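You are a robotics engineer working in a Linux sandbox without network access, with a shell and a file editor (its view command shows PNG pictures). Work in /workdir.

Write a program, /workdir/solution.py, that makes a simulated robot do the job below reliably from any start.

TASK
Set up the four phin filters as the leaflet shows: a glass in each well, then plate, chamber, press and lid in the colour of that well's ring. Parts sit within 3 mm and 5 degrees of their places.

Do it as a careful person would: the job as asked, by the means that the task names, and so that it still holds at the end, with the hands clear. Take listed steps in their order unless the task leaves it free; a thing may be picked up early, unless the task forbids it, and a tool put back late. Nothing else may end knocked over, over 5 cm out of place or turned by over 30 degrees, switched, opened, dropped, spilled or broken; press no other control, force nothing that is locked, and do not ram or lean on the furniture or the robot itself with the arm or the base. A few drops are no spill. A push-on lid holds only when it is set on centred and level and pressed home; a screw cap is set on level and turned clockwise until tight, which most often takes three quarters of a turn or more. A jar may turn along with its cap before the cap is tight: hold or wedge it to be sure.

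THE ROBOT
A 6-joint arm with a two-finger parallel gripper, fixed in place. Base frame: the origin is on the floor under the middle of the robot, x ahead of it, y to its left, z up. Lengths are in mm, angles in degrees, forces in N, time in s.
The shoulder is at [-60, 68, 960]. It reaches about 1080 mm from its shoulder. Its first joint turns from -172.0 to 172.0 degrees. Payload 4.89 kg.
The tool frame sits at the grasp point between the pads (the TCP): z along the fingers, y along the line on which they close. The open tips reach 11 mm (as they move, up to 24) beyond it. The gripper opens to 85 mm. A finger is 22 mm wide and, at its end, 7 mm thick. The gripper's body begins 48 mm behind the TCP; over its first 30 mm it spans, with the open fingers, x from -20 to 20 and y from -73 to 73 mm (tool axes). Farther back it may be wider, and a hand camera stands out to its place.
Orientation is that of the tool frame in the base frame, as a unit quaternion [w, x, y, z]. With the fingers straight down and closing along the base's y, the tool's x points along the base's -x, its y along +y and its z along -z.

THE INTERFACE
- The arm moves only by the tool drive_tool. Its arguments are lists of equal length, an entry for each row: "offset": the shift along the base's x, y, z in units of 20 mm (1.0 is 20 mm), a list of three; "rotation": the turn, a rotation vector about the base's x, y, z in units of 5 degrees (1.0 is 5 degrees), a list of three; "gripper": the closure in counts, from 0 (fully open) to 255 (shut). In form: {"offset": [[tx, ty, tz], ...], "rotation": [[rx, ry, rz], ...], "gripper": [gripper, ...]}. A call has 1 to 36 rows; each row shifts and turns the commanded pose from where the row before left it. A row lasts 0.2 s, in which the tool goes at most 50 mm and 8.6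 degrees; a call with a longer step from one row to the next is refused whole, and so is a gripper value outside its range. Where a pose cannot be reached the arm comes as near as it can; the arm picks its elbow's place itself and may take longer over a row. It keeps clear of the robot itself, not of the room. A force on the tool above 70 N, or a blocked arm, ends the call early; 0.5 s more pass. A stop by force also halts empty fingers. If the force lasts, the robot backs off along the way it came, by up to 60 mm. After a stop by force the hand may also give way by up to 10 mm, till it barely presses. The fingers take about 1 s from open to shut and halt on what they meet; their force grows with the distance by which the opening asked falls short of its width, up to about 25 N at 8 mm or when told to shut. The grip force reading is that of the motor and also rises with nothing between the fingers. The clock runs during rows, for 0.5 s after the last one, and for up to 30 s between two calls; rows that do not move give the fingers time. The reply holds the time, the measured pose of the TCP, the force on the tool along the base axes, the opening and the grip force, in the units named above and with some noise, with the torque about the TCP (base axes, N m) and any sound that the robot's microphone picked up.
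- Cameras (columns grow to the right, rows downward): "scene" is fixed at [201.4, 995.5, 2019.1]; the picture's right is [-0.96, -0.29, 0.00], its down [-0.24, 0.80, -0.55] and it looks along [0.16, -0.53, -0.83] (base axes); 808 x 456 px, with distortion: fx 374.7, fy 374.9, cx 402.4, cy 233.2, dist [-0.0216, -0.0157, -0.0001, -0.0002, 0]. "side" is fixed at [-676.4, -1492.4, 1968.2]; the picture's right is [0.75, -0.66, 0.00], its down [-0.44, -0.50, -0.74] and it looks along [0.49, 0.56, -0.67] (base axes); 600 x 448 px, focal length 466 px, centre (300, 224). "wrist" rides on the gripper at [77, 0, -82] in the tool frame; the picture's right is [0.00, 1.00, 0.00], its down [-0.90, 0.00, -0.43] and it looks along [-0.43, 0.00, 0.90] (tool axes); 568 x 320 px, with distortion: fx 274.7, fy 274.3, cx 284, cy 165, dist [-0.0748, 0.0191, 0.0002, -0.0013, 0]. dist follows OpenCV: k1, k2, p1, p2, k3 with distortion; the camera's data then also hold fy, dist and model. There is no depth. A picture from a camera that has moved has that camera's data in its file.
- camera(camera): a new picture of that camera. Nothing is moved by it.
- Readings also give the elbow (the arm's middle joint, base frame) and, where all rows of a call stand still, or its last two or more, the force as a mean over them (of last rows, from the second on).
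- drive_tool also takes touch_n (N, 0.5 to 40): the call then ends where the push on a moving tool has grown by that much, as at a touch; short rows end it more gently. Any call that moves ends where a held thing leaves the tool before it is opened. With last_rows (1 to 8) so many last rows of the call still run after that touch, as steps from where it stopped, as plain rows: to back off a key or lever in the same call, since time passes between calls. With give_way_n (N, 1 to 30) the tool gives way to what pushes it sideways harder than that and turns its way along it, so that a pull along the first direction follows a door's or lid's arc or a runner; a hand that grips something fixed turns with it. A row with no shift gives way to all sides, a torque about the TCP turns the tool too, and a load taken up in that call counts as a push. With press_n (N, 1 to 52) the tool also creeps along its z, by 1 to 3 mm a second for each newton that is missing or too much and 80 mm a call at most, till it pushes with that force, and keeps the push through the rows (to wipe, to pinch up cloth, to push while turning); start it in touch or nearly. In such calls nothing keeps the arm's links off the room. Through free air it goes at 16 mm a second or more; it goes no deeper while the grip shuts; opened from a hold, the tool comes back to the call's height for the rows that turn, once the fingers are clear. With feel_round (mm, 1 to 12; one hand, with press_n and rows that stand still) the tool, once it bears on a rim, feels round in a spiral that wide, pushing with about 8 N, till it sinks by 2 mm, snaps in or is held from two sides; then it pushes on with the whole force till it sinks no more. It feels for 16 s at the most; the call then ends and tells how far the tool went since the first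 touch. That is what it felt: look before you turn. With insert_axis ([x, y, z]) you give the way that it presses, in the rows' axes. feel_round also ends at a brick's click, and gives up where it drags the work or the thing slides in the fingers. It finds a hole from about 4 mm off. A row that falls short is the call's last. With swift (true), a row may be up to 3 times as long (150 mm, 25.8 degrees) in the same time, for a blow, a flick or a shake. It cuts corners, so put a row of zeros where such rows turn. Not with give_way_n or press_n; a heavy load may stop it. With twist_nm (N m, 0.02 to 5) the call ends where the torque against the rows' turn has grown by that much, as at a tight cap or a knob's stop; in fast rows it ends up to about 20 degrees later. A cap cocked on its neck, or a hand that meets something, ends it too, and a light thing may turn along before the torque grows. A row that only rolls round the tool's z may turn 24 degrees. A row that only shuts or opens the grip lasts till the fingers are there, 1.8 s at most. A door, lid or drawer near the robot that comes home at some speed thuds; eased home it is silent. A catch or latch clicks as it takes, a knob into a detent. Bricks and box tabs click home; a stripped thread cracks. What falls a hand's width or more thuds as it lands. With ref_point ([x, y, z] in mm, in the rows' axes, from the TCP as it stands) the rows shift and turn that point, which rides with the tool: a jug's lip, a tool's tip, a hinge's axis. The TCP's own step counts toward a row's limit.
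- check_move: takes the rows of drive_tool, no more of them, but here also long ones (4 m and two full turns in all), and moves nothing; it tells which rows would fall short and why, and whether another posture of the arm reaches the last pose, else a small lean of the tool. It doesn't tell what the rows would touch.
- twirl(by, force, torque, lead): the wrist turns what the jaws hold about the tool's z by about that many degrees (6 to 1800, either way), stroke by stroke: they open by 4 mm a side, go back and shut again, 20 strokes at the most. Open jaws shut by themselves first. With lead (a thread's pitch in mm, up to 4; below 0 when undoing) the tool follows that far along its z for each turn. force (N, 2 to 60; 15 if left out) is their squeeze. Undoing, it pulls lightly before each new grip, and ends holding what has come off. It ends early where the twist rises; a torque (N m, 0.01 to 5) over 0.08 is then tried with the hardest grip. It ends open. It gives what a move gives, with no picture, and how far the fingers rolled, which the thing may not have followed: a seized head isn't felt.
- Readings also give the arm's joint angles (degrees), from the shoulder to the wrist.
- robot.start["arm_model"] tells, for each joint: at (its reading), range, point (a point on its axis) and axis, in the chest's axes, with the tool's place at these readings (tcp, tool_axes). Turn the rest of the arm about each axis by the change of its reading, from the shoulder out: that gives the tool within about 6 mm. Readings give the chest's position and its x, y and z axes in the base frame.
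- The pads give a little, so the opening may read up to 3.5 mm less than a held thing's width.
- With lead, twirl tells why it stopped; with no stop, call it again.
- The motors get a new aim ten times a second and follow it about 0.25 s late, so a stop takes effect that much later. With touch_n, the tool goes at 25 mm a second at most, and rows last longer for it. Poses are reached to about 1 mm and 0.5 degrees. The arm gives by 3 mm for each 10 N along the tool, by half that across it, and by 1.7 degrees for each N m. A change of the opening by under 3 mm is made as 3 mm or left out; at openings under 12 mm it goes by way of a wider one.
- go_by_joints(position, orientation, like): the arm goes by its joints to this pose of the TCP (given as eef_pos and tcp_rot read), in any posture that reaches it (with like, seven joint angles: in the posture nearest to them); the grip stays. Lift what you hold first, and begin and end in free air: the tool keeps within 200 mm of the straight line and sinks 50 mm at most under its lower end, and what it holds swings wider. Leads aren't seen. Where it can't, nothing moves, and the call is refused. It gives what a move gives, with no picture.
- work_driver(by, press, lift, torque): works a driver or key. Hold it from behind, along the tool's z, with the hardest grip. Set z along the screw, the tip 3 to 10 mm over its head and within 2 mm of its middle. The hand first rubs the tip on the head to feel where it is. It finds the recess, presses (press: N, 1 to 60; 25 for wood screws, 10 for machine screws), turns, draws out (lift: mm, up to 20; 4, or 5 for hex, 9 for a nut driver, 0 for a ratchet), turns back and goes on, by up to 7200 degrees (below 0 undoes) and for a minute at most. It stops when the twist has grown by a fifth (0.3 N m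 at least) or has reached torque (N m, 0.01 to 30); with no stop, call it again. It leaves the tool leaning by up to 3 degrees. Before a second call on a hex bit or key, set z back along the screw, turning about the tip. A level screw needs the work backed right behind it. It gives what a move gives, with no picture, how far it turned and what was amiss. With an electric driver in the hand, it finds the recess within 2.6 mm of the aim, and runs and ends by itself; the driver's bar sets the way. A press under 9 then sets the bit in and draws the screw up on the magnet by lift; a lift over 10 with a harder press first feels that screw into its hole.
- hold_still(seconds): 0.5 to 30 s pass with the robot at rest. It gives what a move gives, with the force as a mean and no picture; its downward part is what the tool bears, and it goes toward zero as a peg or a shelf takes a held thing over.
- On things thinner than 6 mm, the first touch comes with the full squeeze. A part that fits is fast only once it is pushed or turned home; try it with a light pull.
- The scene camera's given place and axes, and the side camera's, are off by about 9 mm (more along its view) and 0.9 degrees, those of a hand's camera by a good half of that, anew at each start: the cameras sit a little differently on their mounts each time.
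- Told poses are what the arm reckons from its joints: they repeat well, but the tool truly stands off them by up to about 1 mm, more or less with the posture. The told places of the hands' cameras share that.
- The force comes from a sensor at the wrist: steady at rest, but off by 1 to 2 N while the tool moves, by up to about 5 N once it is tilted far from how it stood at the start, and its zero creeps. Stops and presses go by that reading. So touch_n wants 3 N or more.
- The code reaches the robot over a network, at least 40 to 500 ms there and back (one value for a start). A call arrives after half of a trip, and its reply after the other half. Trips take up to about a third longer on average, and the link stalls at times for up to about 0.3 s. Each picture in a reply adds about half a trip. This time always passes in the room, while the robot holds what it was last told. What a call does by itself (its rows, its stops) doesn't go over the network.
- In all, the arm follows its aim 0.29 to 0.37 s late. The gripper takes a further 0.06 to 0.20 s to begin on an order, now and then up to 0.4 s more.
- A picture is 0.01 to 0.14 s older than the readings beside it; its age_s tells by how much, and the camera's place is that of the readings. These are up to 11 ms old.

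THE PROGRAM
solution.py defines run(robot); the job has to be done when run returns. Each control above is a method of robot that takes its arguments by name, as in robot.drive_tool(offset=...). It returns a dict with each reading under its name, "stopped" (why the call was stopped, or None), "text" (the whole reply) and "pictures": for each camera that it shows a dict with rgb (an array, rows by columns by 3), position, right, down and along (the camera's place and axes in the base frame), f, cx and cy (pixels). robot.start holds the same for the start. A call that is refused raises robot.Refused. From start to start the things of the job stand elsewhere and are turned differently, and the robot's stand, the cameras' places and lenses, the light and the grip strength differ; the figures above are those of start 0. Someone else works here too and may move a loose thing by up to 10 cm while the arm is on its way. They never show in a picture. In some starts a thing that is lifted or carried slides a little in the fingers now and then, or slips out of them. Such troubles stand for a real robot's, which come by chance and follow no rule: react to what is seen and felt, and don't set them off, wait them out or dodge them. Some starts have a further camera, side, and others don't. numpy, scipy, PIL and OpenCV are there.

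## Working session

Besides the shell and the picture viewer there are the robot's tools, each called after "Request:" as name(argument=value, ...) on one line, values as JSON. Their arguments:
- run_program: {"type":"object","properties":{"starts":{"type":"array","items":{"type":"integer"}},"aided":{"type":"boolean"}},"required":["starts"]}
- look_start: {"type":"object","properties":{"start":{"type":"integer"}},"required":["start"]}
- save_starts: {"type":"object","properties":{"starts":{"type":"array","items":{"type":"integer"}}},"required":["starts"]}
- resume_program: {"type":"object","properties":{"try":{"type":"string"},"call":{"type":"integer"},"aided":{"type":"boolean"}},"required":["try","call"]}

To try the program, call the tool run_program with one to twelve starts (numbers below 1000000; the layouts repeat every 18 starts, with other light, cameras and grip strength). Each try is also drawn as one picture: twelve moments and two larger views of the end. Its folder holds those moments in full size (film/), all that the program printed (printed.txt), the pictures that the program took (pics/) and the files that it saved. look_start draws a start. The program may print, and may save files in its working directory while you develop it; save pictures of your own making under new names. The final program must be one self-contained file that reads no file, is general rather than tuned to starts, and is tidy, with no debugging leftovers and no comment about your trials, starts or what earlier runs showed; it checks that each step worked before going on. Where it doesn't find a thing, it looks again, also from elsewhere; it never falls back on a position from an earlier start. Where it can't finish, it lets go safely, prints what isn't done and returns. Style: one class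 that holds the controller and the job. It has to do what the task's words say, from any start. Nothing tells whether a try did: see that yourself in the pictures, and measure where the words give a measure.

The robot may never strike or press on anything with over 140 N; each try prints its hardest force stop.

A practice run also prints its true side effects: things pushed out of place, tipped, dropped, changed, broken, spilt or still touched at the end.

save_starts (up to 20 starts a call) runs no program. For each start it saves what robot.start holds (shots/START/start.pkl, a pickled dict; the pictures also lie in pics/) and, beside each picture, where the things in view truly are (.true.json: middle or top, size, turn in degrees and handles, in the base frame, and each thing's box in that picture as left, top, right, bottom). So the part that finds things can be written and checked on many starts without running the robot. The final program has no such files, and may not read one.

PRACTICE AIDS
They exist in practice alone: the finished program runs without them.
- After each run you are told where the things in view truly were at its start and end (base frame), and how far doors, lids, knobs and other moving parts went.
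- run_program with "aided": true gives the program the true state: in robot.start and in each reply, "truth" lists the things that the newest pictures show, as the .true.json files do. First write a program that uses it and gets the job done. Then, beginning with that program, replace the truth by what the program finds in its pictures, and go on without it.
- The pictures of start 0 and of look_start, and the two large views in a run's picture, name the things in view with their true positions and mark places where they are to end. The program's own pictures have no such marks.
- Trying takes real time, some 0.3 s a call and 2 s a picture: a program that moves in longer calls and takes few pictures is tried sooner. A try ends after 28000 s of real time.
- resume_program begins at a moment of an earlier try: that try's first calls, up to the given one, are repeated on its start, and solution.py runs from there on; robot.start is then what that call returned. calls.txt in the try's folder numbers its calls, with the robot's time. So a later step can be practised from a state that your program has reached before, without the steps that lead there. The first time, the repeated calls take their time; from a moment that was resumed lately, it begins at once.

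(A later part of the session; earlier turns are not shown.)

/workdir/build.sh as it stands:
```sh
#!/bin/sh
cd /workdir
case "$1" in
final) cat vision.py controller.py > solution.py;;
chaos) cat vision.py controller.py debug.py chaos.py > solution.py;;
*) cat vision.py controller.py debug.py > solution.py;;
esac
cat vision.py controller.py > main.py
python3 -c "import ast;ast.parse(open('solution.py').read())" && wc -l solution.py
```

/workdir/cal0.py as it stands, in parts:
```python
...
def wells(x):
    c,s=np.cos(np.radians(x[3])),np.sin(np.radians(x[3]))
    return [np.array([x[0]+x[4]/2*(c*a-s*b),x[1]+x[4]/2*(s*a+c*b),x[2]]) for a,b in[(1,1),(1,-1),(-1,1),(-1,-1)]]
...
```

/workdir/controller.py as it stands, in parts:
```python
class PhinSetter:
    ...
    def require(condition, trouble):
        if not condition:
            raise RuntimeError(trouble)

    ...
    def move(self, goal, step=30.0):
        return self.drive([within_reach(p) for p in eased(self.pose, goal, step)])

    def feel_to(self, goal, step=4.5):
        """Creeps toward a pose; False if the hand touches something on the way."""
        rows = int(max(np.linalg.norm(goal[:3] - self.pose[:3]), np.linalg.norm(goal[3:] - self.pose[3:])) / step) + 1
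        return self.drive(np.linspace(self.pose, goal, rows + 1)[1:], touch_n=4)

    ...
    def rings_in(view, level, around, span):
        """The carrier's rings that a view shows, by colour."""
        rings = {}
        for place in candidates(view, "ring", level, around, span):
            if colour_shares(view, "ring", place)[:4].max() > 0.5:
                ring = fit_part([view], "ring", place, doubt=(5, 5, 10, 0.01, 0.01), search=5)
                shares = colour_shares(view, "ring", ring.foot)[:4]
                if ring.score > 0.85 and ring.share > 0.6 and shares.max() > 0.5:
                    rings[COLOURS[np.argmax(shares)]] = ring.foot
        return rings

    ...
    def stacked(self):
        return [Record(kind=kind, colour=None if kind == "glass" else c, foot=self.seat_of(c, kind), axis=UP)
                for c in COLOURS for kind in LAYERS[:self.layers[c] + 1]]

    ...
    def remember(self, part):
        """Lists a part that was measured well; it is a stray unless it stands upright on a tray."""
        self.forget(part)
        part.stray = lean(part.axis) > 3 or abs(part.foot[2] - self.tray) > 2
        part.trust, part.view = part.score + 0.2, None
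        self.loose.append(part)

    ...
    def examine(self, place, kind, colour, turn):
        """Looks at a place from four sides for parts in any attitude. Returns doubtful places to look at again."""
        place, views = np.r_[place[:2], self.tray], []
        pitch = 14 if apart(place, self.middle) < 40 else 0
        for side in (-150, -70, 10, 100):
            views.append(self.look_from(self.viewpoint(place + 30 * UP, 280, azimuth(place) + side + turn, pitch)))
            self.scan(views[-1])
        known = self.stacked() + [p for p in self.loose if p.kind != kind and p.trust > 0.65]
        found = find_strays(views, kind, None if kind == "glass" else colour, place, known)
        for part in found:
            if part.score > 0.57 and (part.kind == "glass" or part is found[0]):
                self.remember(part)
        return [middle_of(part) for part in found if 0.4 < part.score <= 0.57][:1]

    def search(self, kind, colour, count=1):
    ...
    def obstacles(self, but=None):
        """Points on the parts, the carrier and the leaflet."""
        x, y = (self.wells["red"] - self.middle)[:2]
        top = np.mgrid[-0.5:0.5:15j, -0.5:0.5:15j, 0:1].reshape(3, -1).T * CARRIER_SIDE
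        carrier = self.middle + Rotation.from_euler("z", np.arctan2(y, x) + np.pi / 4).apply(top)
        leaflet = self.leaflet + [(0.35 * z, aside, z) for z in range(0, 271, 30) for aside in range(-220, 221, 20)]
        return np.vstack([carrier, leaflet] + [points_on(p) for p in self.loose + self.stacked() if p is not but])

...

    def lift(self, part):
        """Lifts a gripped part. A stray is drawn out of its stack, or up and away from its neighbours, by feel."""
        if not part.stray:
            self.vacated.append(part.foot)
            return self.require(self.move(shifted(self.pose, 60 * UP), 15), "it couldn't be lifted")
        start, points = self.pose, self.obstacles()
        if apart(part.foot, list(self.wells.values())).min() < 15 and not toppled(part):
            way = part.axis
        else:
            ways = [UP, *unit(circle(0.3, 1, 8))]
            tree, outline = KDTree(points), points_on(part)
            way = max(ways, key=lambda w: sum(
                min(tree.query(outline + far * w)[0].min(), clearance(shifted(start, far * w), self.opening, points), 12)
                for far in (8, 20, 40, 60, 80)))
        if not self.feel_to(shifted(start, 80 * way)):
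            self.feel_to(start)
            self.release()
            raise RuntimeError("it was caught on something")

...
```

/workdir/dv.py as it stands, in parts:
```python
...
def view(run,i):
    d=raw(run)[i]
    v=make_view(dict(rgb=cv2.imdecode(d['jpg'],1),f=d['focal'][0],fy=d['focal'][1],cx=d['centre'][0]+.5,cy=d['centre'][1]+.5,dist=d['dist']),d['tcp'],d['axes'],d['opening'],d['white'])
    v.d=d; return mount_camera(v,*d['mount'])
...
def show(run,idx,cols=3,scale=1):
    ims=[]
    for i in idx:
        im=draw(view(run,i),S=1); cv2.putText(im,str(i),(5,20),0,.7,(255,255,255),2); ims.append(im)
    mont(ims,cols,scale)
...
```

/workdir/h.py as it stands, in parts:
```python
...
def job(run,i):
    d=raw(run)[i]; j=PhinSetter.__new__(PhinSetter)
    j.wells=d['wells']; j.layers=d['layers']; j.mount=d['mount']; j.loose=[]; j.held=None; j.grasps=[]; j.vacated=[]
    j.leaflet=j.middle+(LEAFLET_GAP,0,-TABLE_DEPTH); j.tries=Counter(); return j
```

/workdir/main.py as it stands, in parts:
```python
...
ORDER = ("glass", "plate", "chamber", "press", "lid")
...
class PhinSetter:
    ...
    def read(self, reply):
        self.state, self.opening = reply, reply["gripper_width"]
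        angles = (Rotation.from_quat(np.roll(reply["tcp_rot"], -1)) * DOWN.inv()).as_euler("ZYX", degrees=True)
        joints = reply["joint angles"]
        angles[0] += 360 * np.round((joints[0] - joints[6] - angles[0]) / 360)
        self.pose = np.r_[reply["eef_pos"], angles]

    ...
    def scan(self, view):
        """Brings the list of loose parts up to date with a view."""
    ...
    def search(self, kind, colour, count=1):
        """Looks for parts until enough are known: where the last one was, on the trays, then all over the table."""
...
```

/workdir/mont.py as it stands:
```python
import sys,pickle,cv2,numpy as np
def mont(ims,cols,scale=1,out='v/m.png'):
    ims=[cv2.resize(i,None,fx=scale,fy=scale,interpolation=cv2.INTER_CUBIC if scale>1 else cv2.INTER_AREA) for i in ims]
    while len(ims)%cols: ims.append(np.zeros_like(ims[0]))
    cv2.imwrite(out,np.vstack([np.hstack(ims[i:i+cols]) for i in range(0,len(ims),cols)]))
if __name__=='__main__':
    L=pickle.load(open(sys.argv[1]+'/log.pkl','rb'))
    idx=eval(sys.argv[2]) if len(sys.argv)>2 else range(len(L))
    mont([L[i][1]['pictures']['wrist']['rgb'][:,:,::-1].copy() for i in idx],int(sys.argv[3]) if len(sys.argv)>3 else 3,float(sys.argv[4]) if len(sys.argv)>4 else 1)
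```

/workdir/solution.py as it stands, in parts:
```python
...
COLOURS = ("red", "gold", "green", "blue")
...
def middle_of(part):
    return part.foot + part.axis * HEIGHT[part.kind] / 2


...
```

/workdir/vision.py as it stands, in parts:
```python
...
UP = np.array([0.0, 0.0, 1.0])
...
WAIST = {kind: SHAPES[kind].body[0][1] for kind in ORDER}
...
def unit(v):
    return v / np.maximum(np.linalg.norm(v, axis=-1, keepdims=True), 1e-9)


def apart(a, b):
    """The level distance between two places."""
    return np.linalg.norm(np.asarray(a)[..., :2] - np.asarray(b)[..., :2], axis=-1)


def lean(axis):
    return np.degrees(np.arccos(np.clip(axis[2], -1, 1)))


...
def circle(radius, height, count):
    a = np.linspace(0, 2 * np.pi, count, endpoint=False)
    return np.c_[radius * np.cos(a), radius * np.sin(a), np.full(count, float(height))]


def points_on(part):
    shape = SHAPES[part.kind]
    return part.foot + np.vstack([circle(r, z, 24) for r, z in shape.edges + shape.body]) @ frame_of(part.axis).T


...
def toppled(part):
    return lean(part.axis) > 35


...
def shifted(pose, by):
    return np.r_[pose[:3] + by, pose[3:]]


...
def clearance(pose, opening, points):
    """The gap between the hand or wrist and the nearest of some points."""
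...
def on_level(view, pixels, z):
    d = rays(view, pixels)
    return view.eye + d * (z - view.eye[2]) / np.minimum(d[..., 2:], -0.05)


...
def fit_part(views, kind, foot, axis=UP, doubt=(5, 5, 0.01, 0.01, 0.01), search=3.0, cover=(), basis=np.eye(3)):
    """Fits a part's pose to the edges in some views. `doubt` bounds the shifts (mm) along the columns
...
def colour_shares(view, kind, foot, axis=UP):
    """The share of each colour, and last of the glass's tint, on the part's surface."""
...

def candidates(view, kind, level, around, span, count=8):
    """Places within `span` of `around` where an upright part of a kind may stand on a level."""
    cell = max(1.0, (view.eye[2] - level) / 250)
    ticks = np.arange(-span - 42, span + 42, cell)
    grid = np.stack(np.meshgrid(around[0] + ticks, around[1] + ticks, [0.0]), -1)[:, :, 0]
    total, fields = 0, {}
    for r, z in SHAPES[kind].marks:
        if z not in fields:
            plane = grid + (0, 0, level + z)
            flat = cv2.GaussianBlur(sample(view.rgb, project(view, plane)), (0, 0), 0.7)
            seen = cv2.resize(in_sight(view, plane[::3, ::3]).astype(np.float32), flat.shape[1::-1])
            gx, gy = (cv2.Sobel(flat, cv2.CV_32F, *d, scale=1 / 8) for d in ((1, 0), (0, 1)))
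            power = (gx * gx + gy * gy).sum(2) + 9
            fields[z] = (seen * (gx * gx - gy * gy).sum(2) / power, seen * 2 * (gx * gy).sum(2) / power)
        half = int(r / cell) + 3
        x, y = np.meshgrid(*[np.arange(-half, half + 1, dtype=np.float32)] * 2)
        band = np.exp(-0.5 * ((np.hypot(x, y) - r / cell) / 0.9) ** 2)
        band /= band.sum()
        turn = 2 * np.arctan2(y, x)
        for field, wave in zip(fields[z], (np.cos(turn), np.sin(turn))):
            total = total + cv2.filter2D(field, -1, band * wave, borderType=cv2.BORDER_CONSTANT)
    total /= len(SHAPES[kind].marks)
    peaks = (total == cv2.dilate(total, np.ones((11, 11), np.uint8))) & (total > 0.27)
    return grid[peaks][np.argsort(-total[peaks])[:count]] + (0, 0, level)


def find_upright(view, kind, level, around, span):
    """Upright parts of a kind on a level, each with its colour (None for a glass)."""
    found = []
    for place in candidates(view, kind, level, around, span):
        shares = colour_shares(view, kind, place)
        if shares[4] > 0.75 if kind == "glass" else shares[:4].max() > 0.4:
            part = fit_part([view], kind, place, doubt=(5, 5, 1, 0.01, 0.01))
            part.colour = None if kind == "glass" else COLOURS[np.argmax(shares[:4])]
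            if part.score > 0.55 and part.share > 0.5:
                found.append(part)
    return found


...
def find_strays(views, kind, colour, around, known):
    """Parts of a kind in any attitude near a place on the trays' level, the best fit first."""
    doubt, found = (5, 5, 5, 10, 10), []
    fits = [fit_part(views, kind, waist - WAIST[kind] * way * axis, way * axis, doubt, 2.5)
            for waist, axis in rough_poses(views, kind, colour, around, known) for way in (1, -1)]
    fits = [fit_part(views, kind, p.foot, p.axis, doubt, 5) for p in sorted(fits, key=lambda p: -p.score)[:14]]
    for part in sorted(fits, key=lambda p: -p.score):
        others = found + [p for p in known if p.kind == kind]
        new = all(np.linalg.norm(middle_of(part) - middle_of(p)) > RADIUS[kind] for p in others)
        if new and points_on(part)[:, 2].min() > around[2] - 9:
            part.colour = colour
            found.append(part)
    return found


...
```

```bash
cd /workdir && grep -c strays runs/017_*/log.txt; grep -h strays runs/01[3-7]_*/log.txt | grep -e "-gl" | head -60; cat h.py | head -60
```

```text
runs/017_start100/log.txt:0
runs/017_start101/log.txt:0
runs/017_start102/log.txt:4
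runs/017_start103/log.txt:0
runs/017_start104/log.txt:0
runs/017_start105/log.txt:0
runs/017_start106/log.txt:0
runs/017_start107/log.txt:0
runs/017_start108/log.txt:0
runs/017_start109/log.txt:0
runs/017_start110/log.txt:0
runs/017_start111/log.txt:0
   strays -gl(720,235,735,t0)0.72
   strays -gl(510,317,755,t0)0.81
   strays -gl(675,176,733,t0)0.66
   strays -gl(593,32,733,t1)0.78
   strays -gl(637,104,734,t0)0.82 -gl(702,33,733,t0)0.75
   strays -gl(582,300,738,t11)0.75
   strays -gl(556,204,734,t1)0.74 -gl(625,130,733,t0)0.66
   strays -gl(610,418,779,t86)0.65
   strays -gl(604,200,741,t16)0.77
   strays -gl(660,55,734,t1)0.71
   strays -gl(528,484,749,t19)0.83
   strays -gl(620,497,749,t38)0.34
   strays -gl(628,492,749,t41)0.32
   strays -gl(577,482,785,t111)0.31
   strays -gl(672,434,816,t130)0.35
   strays -gl(653,474,829,t150)0.42 -gl(639,468,848,t129)0.32 -gl(585,429,798,t103)0.31
   strays -gl(636,446,808,t139)0.31 -gl(690,475,760,t85)0.25
   strays -gl(630,484,764,t21)0.32
   strays -gl(691,475,813,t138)0.40
   strays -gl(606,498,760,t43)0.42 -gl(604,458,853,t151)0.37 -gl(586,432,784,t76)0.30 -gl(619,461,879,t143)0.29
   strays -gl(766,333,753,t86)0.60
   strays -gl(674,175,734,t0)0.74 -gl(766,333,752,t85)0.63
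   strays -gl(675,175,734,t0)0.73 -gl(766,333,752,t85)0.63
   strays -gl(674,175,734,t1)0.73 -gl(766,333,752,t85)0.62
   strays -gl(674,175,734,t0)0.74 -gl(766,333,752,t85)0.63
   strays -gl(766,333,753,t85)0.60
   strays -gl(766,333,752,t85)0.63
   strays -gl(766,333,752,t85)0.64
   strays -gl(716,235,734,t0)0.77 -gl(629,119,734,t0)0.76 -gl(711,39,734,t0)0.72
   strays -gl(716,237,734,t1)0.79 -gl(628,119,734,t0)0.79 -gl(712,39,733,t0)0.71
   strays -gl(748,112,756,t79)0.59
   strays -gl(769,19,734,t1)0.70
   strays -gl(719,234,808,t172)0.64
   strays -gl(763,99,766,t93)0.53
   strays -gl(763,99,766,t93)0.55
   strays -gl(763,99,766,t93)0.58
from dv import *
def job(run,i):
    d=raw(run)[i]; j=PhinSetter.__new__(PhinSetter)
    j.wells=d['wells']; j.layers=d['layers']; j.mount=d['mount']; j.loose=[]; j.held=None; j.grasps=[]; j.vacated=[]
    j.leaflet=j.middle+(LEAFLET_GAP,0,-TABLE_DEPTH); j.tries=Counter(); return j
```

```bash
cd /workdir && cat > t24.py <<'EOF'
from dv import *
run='017_start102'
vs=[view(run,i) for i in (30,31,32,33)]
tray=755.9-22
up=fit_part(vs,'glass',(720,234,tray),UP,(5,5,5,10,10),2.5); print(up)
up=fit_part(vs,'glass',(720,234,tray),UP,(5,5,1,.01,.01),3); print(up)
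for v in vs:
    p=fit_part([v],'glass',(720,234,tray),UP,(5,5,1,.01,.01),3); print(p.foot,p.score,p.share,colour_shares(v,'glass',p.foot))
inv=fit_part(vs,'glass',(719,234,808),-UP,(5,5,5,10,10),2.5); print(inv)
print('survey')
for i in range(12,30):
    v=view(run,i)
    p=fit_part([v],'glass',(720,234,tray),UP,(5,5,1,.01,.01),3)
    c=candidates(v,'glass',tray,on_level(v,v.centre-(0,20),tray),min(v.eye[2]-tray,260))
    print(i,p.foot,'%.2f %.2f'%(p.score,p.share),colour_shares(v,'glass',p.foot), len(c), apart(c,(720,234)).min() if len(c) else None)
show(run,[9,10,11,12,13,14],3,.9)
EOF
python3 t24.py
```

```text
namespace(kind='glass', foot=array([720.18, 234.31, 733.91]), axis=array([-0.01,  0.  ,  1.  ]), score=np.float64(0.6176902367482994), share=np.float64(1.0))
namespace(kind='glass', foot=array([719.81, 234.37, 733.87]), axis=array([-0., -0.,  1.]), score=np.float64(0.6238730879610145), share=np.float64(1.0))
[720.06 233.59 733.25] 0.5626850266719475 1.0 [0.   0.   0.   0.   0.99]
[719.88 234.61 732.98] 0.6558446459253859 0.4117647058823529 [0. 0. 0. 0. 1.]
[720.74 234.26 733.15] 0.6810909342622865 1.0 [0. 0. 0. 0. 1.]
[720.  234.  733.9] 0.0 0.0 [0. 0. 0. 0. 0.]
namespace(kind='glass', foot=array([718.23, 234.82, 808.75]), axis=array([ 0.11, -0.07, -0.99]), score=np.float64(0.6190582973846775), share=np.float64(1.0))
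survey
12 [719.81 234.4  733.05] 0.70 1.00 [0. 0. 0. 0. 1.] 8 93.43521395791403
13 [719.39 234.65 733.73] 0.83 0.59 [0. 0. 0. 0. 1.] 8 99.74677882781597
14 [720.  234.  733.9] 0.00 0.00 [0. 0. 0. 0. 0.] 8 104.76479111584094
15 [720.  234.  733.9] 0.00 0.00 [0. 0. 0. 0. 0.] 8 97.14815439199224
16 [720.  234.  733.9] 0.00 0.00 [0. 0. 0. 0. 0.] 5 164.36521431830207
17 [720.  234.  733.9] 0.00 0.00 [0. 0. 0. 0. 0.] 8 179.60084350673756
18 [720.  234.  733.9] 0.00 0.00 [0. 0. 0. 0. 0.] 7 190.75826210347822
19 [720.  234.  733.9] 0.00 0.00 [0. 0. 0. 0. 0.] 8 176.24526681068895
20 [719.76 235.17 733.07] 0.79 0.49 [0. 0. 0. 0. 1.] 8 89.91203862846453
21 [720.  234.  733.9] 0.00 0.00 [0. 0. 0. 0. 0.] 4 95.68787127060546
22 [720.  234.  733.9] 0.00 0.00 [0. 0. 0. 0. 0.] 8 235.38285785452635
23 [720.  234.  733.9] 0.00 0.00 [0. 0. 0. 0. 0.] 8 163.41928661758885
24 [720.  234.  733.9] 0.00 0.00 [0. 0. 0. 0. 0.] 8 237.62329306893477
25 [719.67 235.22 732.95] 0.76 0.48 [0. 0. 0. 0. 1.] 5 1.3300595426422672
26 [720.  234.  733.9] 0.00 0.00 [0. 0. 0. 0. 0.] 2 144.95972331965393
27 [720.19 234.2  733.31] 0.79 0.50 [0. 0. 0. 0. 1.] 8 158.9853143830798
28 [720.  234.  733.9] 0.00 0.00 [0. 0. 0. 0. 0.] 8 162.9693586822106
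29 [720.21 234.29 733.23] 0.70 0.88 [0. 0. 0. 0. 1.] 8 155.93629499751995
```

```bash
cd /workdir && cat > t25.py <<'EOF'
from dv import *
import main, h, re, sys
from multiprocessing import Pool
def one(s):
    run='017_start%d'%s
    L=open(glob.glob(f'runs/{run}*/log.txt')[0]).read().split('\n')
    a=int(re.search(r'p(\d+) cal',[l for l in L if ' cal ' in l][0]).group(1))
    b=int(re.search(r'p(\d+) ==',[l for l in L if '== prepare' in l][0]).group(1))
    out=[]
    for cnt in (8,30):
        main.candidates.__defaults__=(cnt,)
        j=h.job(run,b); t=time.process_time(); n=0
        for i in range(a+1,b+1):
            v=view(run,i); j.scan(v); n+=sum(p.view is v for p in j.loose)
        c=Counter(p.kind for p in j.loose)
        out.append('%d: %s n%d %.1fs gl %s'%(cnt,[c[k] for k in ORDER],n,time.process_time()-t,' '.join('%.2f'%p.trust for p in j.loose if p.kind=='glass')))
    return s,out
with Pool(4) as p:
    for s,o in p.imap(one,range(100,112)): print(s,*o,sep=' | ')
EOF
nproc; OMP_NUM_THREADS=1 python3 t25.py
```

```text
2
100 | 8: [4, 4, 4, 4, 4] n48 8.4s gl 0.87 0.78 0.75 0.68 | 30: [4, 4, 4, 4, 4] n52 9.9s gl 0.87 0.78 0.78 0.75
101 | 8: [4, 4, 4, 4, 4] n48 7.9s gl 0.92 0.88 0.78 0.67 | 30: [4, 4, 4, 4, 4] n51 9.6s gl 0.92 0.88 0.78 0.71
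102 | 8: [2, 4, 4, 4, 4] n47 8.0s gl 0.76 0.60 | 30: [4, 4, 4, 4, 4] n51 9.8s gl 0.76 0.70 0.60 0.57
103 | 8: [4, 4, 4, 4, 4] n45 8.0s gl 0.90 0.86 0.70 0.70 | 30: [4, 4, 4, 4, 4] n50 9.9s gl 0.90 0.86 0.70 0.70
104 | 8: [3, 4, 4, 4, 4] n44 6.8s gl 0.91 0.88 0.75 | 30: [4, 4, 4, 4, 4] n50 9.3s gl 0.91 0.88 0.77 0.73
105 | 8: [4, 4, 4, 4, 4] n45 7.7s gl 0.95 0.83 0.75 0.68 | 30: [4, 4, 4, 4, 4] n49 10.0s gl 0.95 0.83 0.76 0.75
106 | 8: [4, 4, 4, 4, 4] n40 7.3s gl 0.90 0.90 0.89 0.83 | 30: [4, 4, 4, 4, 4] n43 8.8s gl 0.90 0.90 0.89 0.83
107 | 8: [4, 4, 4, 4, 4] n41 7.7s gl 0.92 0.85 0.79 0.76 | 30: [4, 4, 4, 4, 4] n45 9.8s gl 0.92 0.85 0.79 0.77
108 | 8: [3, 4, 4, 4, 4] n50 8.8s gl 0.86 0.79 0.75 | 30: [4, 4, 4, 4, 4] n54 13.2s gl 0.86 0.81 0.75 0.73
109 | 8: [4, 4, 4, 4, 4] n38 7.7s gl 0.91 0.90 0.86 0.81 | 30: [4, 4, 4, 4, 4] n46 10.6s gl 0.91 0.90 0.86 0.83
110 | 8: [4, 4, 4, 4, 4] n44 9.3s gl 0.91 0.80 0.79 0.77 | 30: [4, 4, 4, 4, 4] n49 13.1s gl 0.91 0.80 0.79 0.77
111 | 8: [3, 4, 4, 4, 4] n48 9.8s gl 0.79 0.70 0.59 | 30: [4, 4, 4, 4, 4] n52 10.6s gl 0.79 0.70 0.62 0.56
```

```bash
cd /workdir && python3 - <<'EOF'
s=open('vision.py').read()
def rep(s,a,b):
    assert s.count(a)==1,a
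    return s.replace(a,b)
s=rep(s,"def candidates(view, kind, level, around, span, count=8):","def candidates(view, kind, level, around, span, count):")
s=rep(s,"""    for place in candidates(view, kind, level, around, span):
        shares""","""    for place in candidates(view, kind, level, around, span, 30):
        shares""")
s=rep(s,'''    """Parts of a kind in any attitude near a place on the trays' level, the best fit first."""
    doubt, found = (5, 5, 5, 10, 10), []
    fits = [fit_part(views, kind, waist - WAIST[kind] * way * axis, way * axis, doubt, 2.5)
            for waist, axis in rough_poses(views, kind, colour, around, known) for way in (1, -1)]
''','''    """Parts of a kind in any attitude near a place on the trays' level, the best fit first.
    A clear glass looks much the same either way up, so it is never taken to stand on its rim."""
    doubt, found = (5, 5, 5, 10, 10), []
    fits = [fit_part(views, kind, waist - WAIST[kind] * way, way, doubt, 2.5)
            for waist, axis in rough_poses(views, kind, colour, around, known)
            for way in (axis, -axis) if kind != "glass" or lean(way) < 135]
''')
open('vision.py','w').write(s)
s=open('controller.py').read()
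s=rep(s,'candidates(view, "ring", level, around, span):','candidates(view, "ring", level, around, span, 8):')
s=rep(s,'''    def lift(self, part):
        """Lifts a gripped part. A stray is drawn out of its stack, or up and away from its neighbours, by feel."""
        if not part.stray:
            self.vacated.append(part.foot)
            return self.require(self.move(shifted(self.pose, 60 * UP), 15), "it couldn't be lifted")
        start, points = self.pose, self.obstacles()
        if apart(part.foot, list(self.wells.values())).min() < 15 and not toppled(part):
            way = part.axis
        else:
            ways = [UP, *unit(circle(0.3, 1, 8))]
            tree, outline = KDTree(points), points_on(part)
            way = max(ways, key=lambda w: sum(
                min(tree.query(outline + far * w)[0].min(), clearance(shifted(start, far * w), self.opening, points), 12)
                for far in (8, 20, 40, 60, 80)))
        if not self.feel_to(shifted(start, 80 * way)):
''','''    def way_out(self, part):
        """The way to lift a stray: along its axis out of a stack, else up and away from its neighbours."""
        if apart(part.foot, list(self.wells.values())).min() < 15 and not toppled(part):
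            return part.axis
        points, own = self.obstacles(), points_on(part)
        tree = KDTree(points)

        def room(by):
            return min(tree.query(own + by)[0].min(), clearance(shifted(self.pose, by), self.opening, points), 12)

        return max([UP, *unit(circle(0.3, 1, 8))], key=lambda way: sum(room(far * way) for far in (8, 20, 40, 60, 80)))

    def lift(self, part):
        """Lifts a gripped part; a stray by feel, as it may be caught on something."""
        if not part.stray:
            self.vacated.append(part.foot)
            return self.require(self.move(shifted(self.pose, 60 * UP), 15), "it couldn't be lifted")
        start = self.pose
        if not self.feel_to(shifted(start, 80 * self.way_out(part))):
''')
open('controller.py','w').write(s)
EOF
./build.sh final; awk 'length>120{print FILENAME": "FNR}' main.py; python3 -m pyflakes main.py 2>&1 | head; cat > t26.py <<'EOF'
from dv import *
import h
run='017_start102'
for idx,place in (((30,31,32,33),(649,361)),((38,39,40,41),(741,66)),((66,67,68,69),(763,99))):
    vs=[view(run,i) for i in idx]; j=h.job(run,idx[-1])
    for v in vs: j.scan(v)
    known=j.stacked()+[p for p in j.loose if p.kind!='glass' and p.trust>.65]
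    print([(p.foot,round(lean(p.axis)),round(p.score,2)) for p in find_strays(vs,'glass',None,np.r_[place,j.tray],known)])
EOF
python3 t26.py
```

```text
1250 solution.py
python3.13: No module named pyflakes
[(array([720.1 , 234.32, 733.91]), 0, np.float64(0.62)), (array([783.63, 217.36, 749.98]), 84, np.float64(0.31))]
[(array([763.1 ,  98.72, 765.63]), 93, np.float64(0.54))]
[(array([762.89,  98.82, 765.95]), 93, np.float64(0.57))]
```

```bash
cd /workdir && python3 - <<'EOF'
s=open('controller.py').read()
def rep(s,a,b):
    assert s.count(a)==1,a
    return s.replace(a,b)
s=rep(s,'''        for part in found:
            if part.score > 0.57 and (part.kind == "glass" or part is found[0]):
                self.remember(part)
        return [middle_of(part) for part in found if 0.4 < part.score <= 0.57][:1]
''','''        least, most = (0.51, len(COLOURS)) if kind == "glass" else (0.57, 1)
        for part in found[:most]:
            if part.score > least:
                self.remember(part)
        return [middle_of(part) for part in found if 0.4 < part.score <= least][:1]
''')
open('controller.py','w').write(s)
EOF
./build.sh final
python3 - <<'EOF'
import ast,re
src=open('/workdir/solution.py').read(); t=ast.parse(src)
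names=set()
for n in ast.walk(t):
    if isinstance(n,(ast.FunctionDef,ast.ClassDef)): names.add(n.name)
    elif isinstance(n,ast.Name) and isinstance(n.ctx,ast.Store): names.add(n.id)
    elif isinstance(n,ast.alias): names.add(n.asname or n.name)
    elif isinstance(n,ast.Attribute) and isinstance(n.ctx,ast.Store): names.add(n.attr)
    elif isinstance(n,ast.arg): names.add(n.arg)
print('used once:',[n for n in names if len(re.findall(r'\b'+n+r'\b',src))<2])
for f in ast.walk(t):
    if isinstance(f,ast.FunctionDef):
        st={n.id for n in ast.walk(f) if isinstance(n,ast.Name) and isinstance(n.ctx,ast.Store)}|{a.arg for a in f.args.args}
        ld={n.id for n in ast.walk(f) if isinstance(n,ast.Name) and isinstance(n.ctx,ast.Load)}
        if st-ld-{'_','self'}: print(f.name,st-ld)
print([i+1 for i,l in enumerate(src.split('\n')) if len(l)>120])
EOF
grep -n "open(\|pickle\|truth" solution.py
```

```text
1251 solution.py
used once: ['__init__']
[]
```

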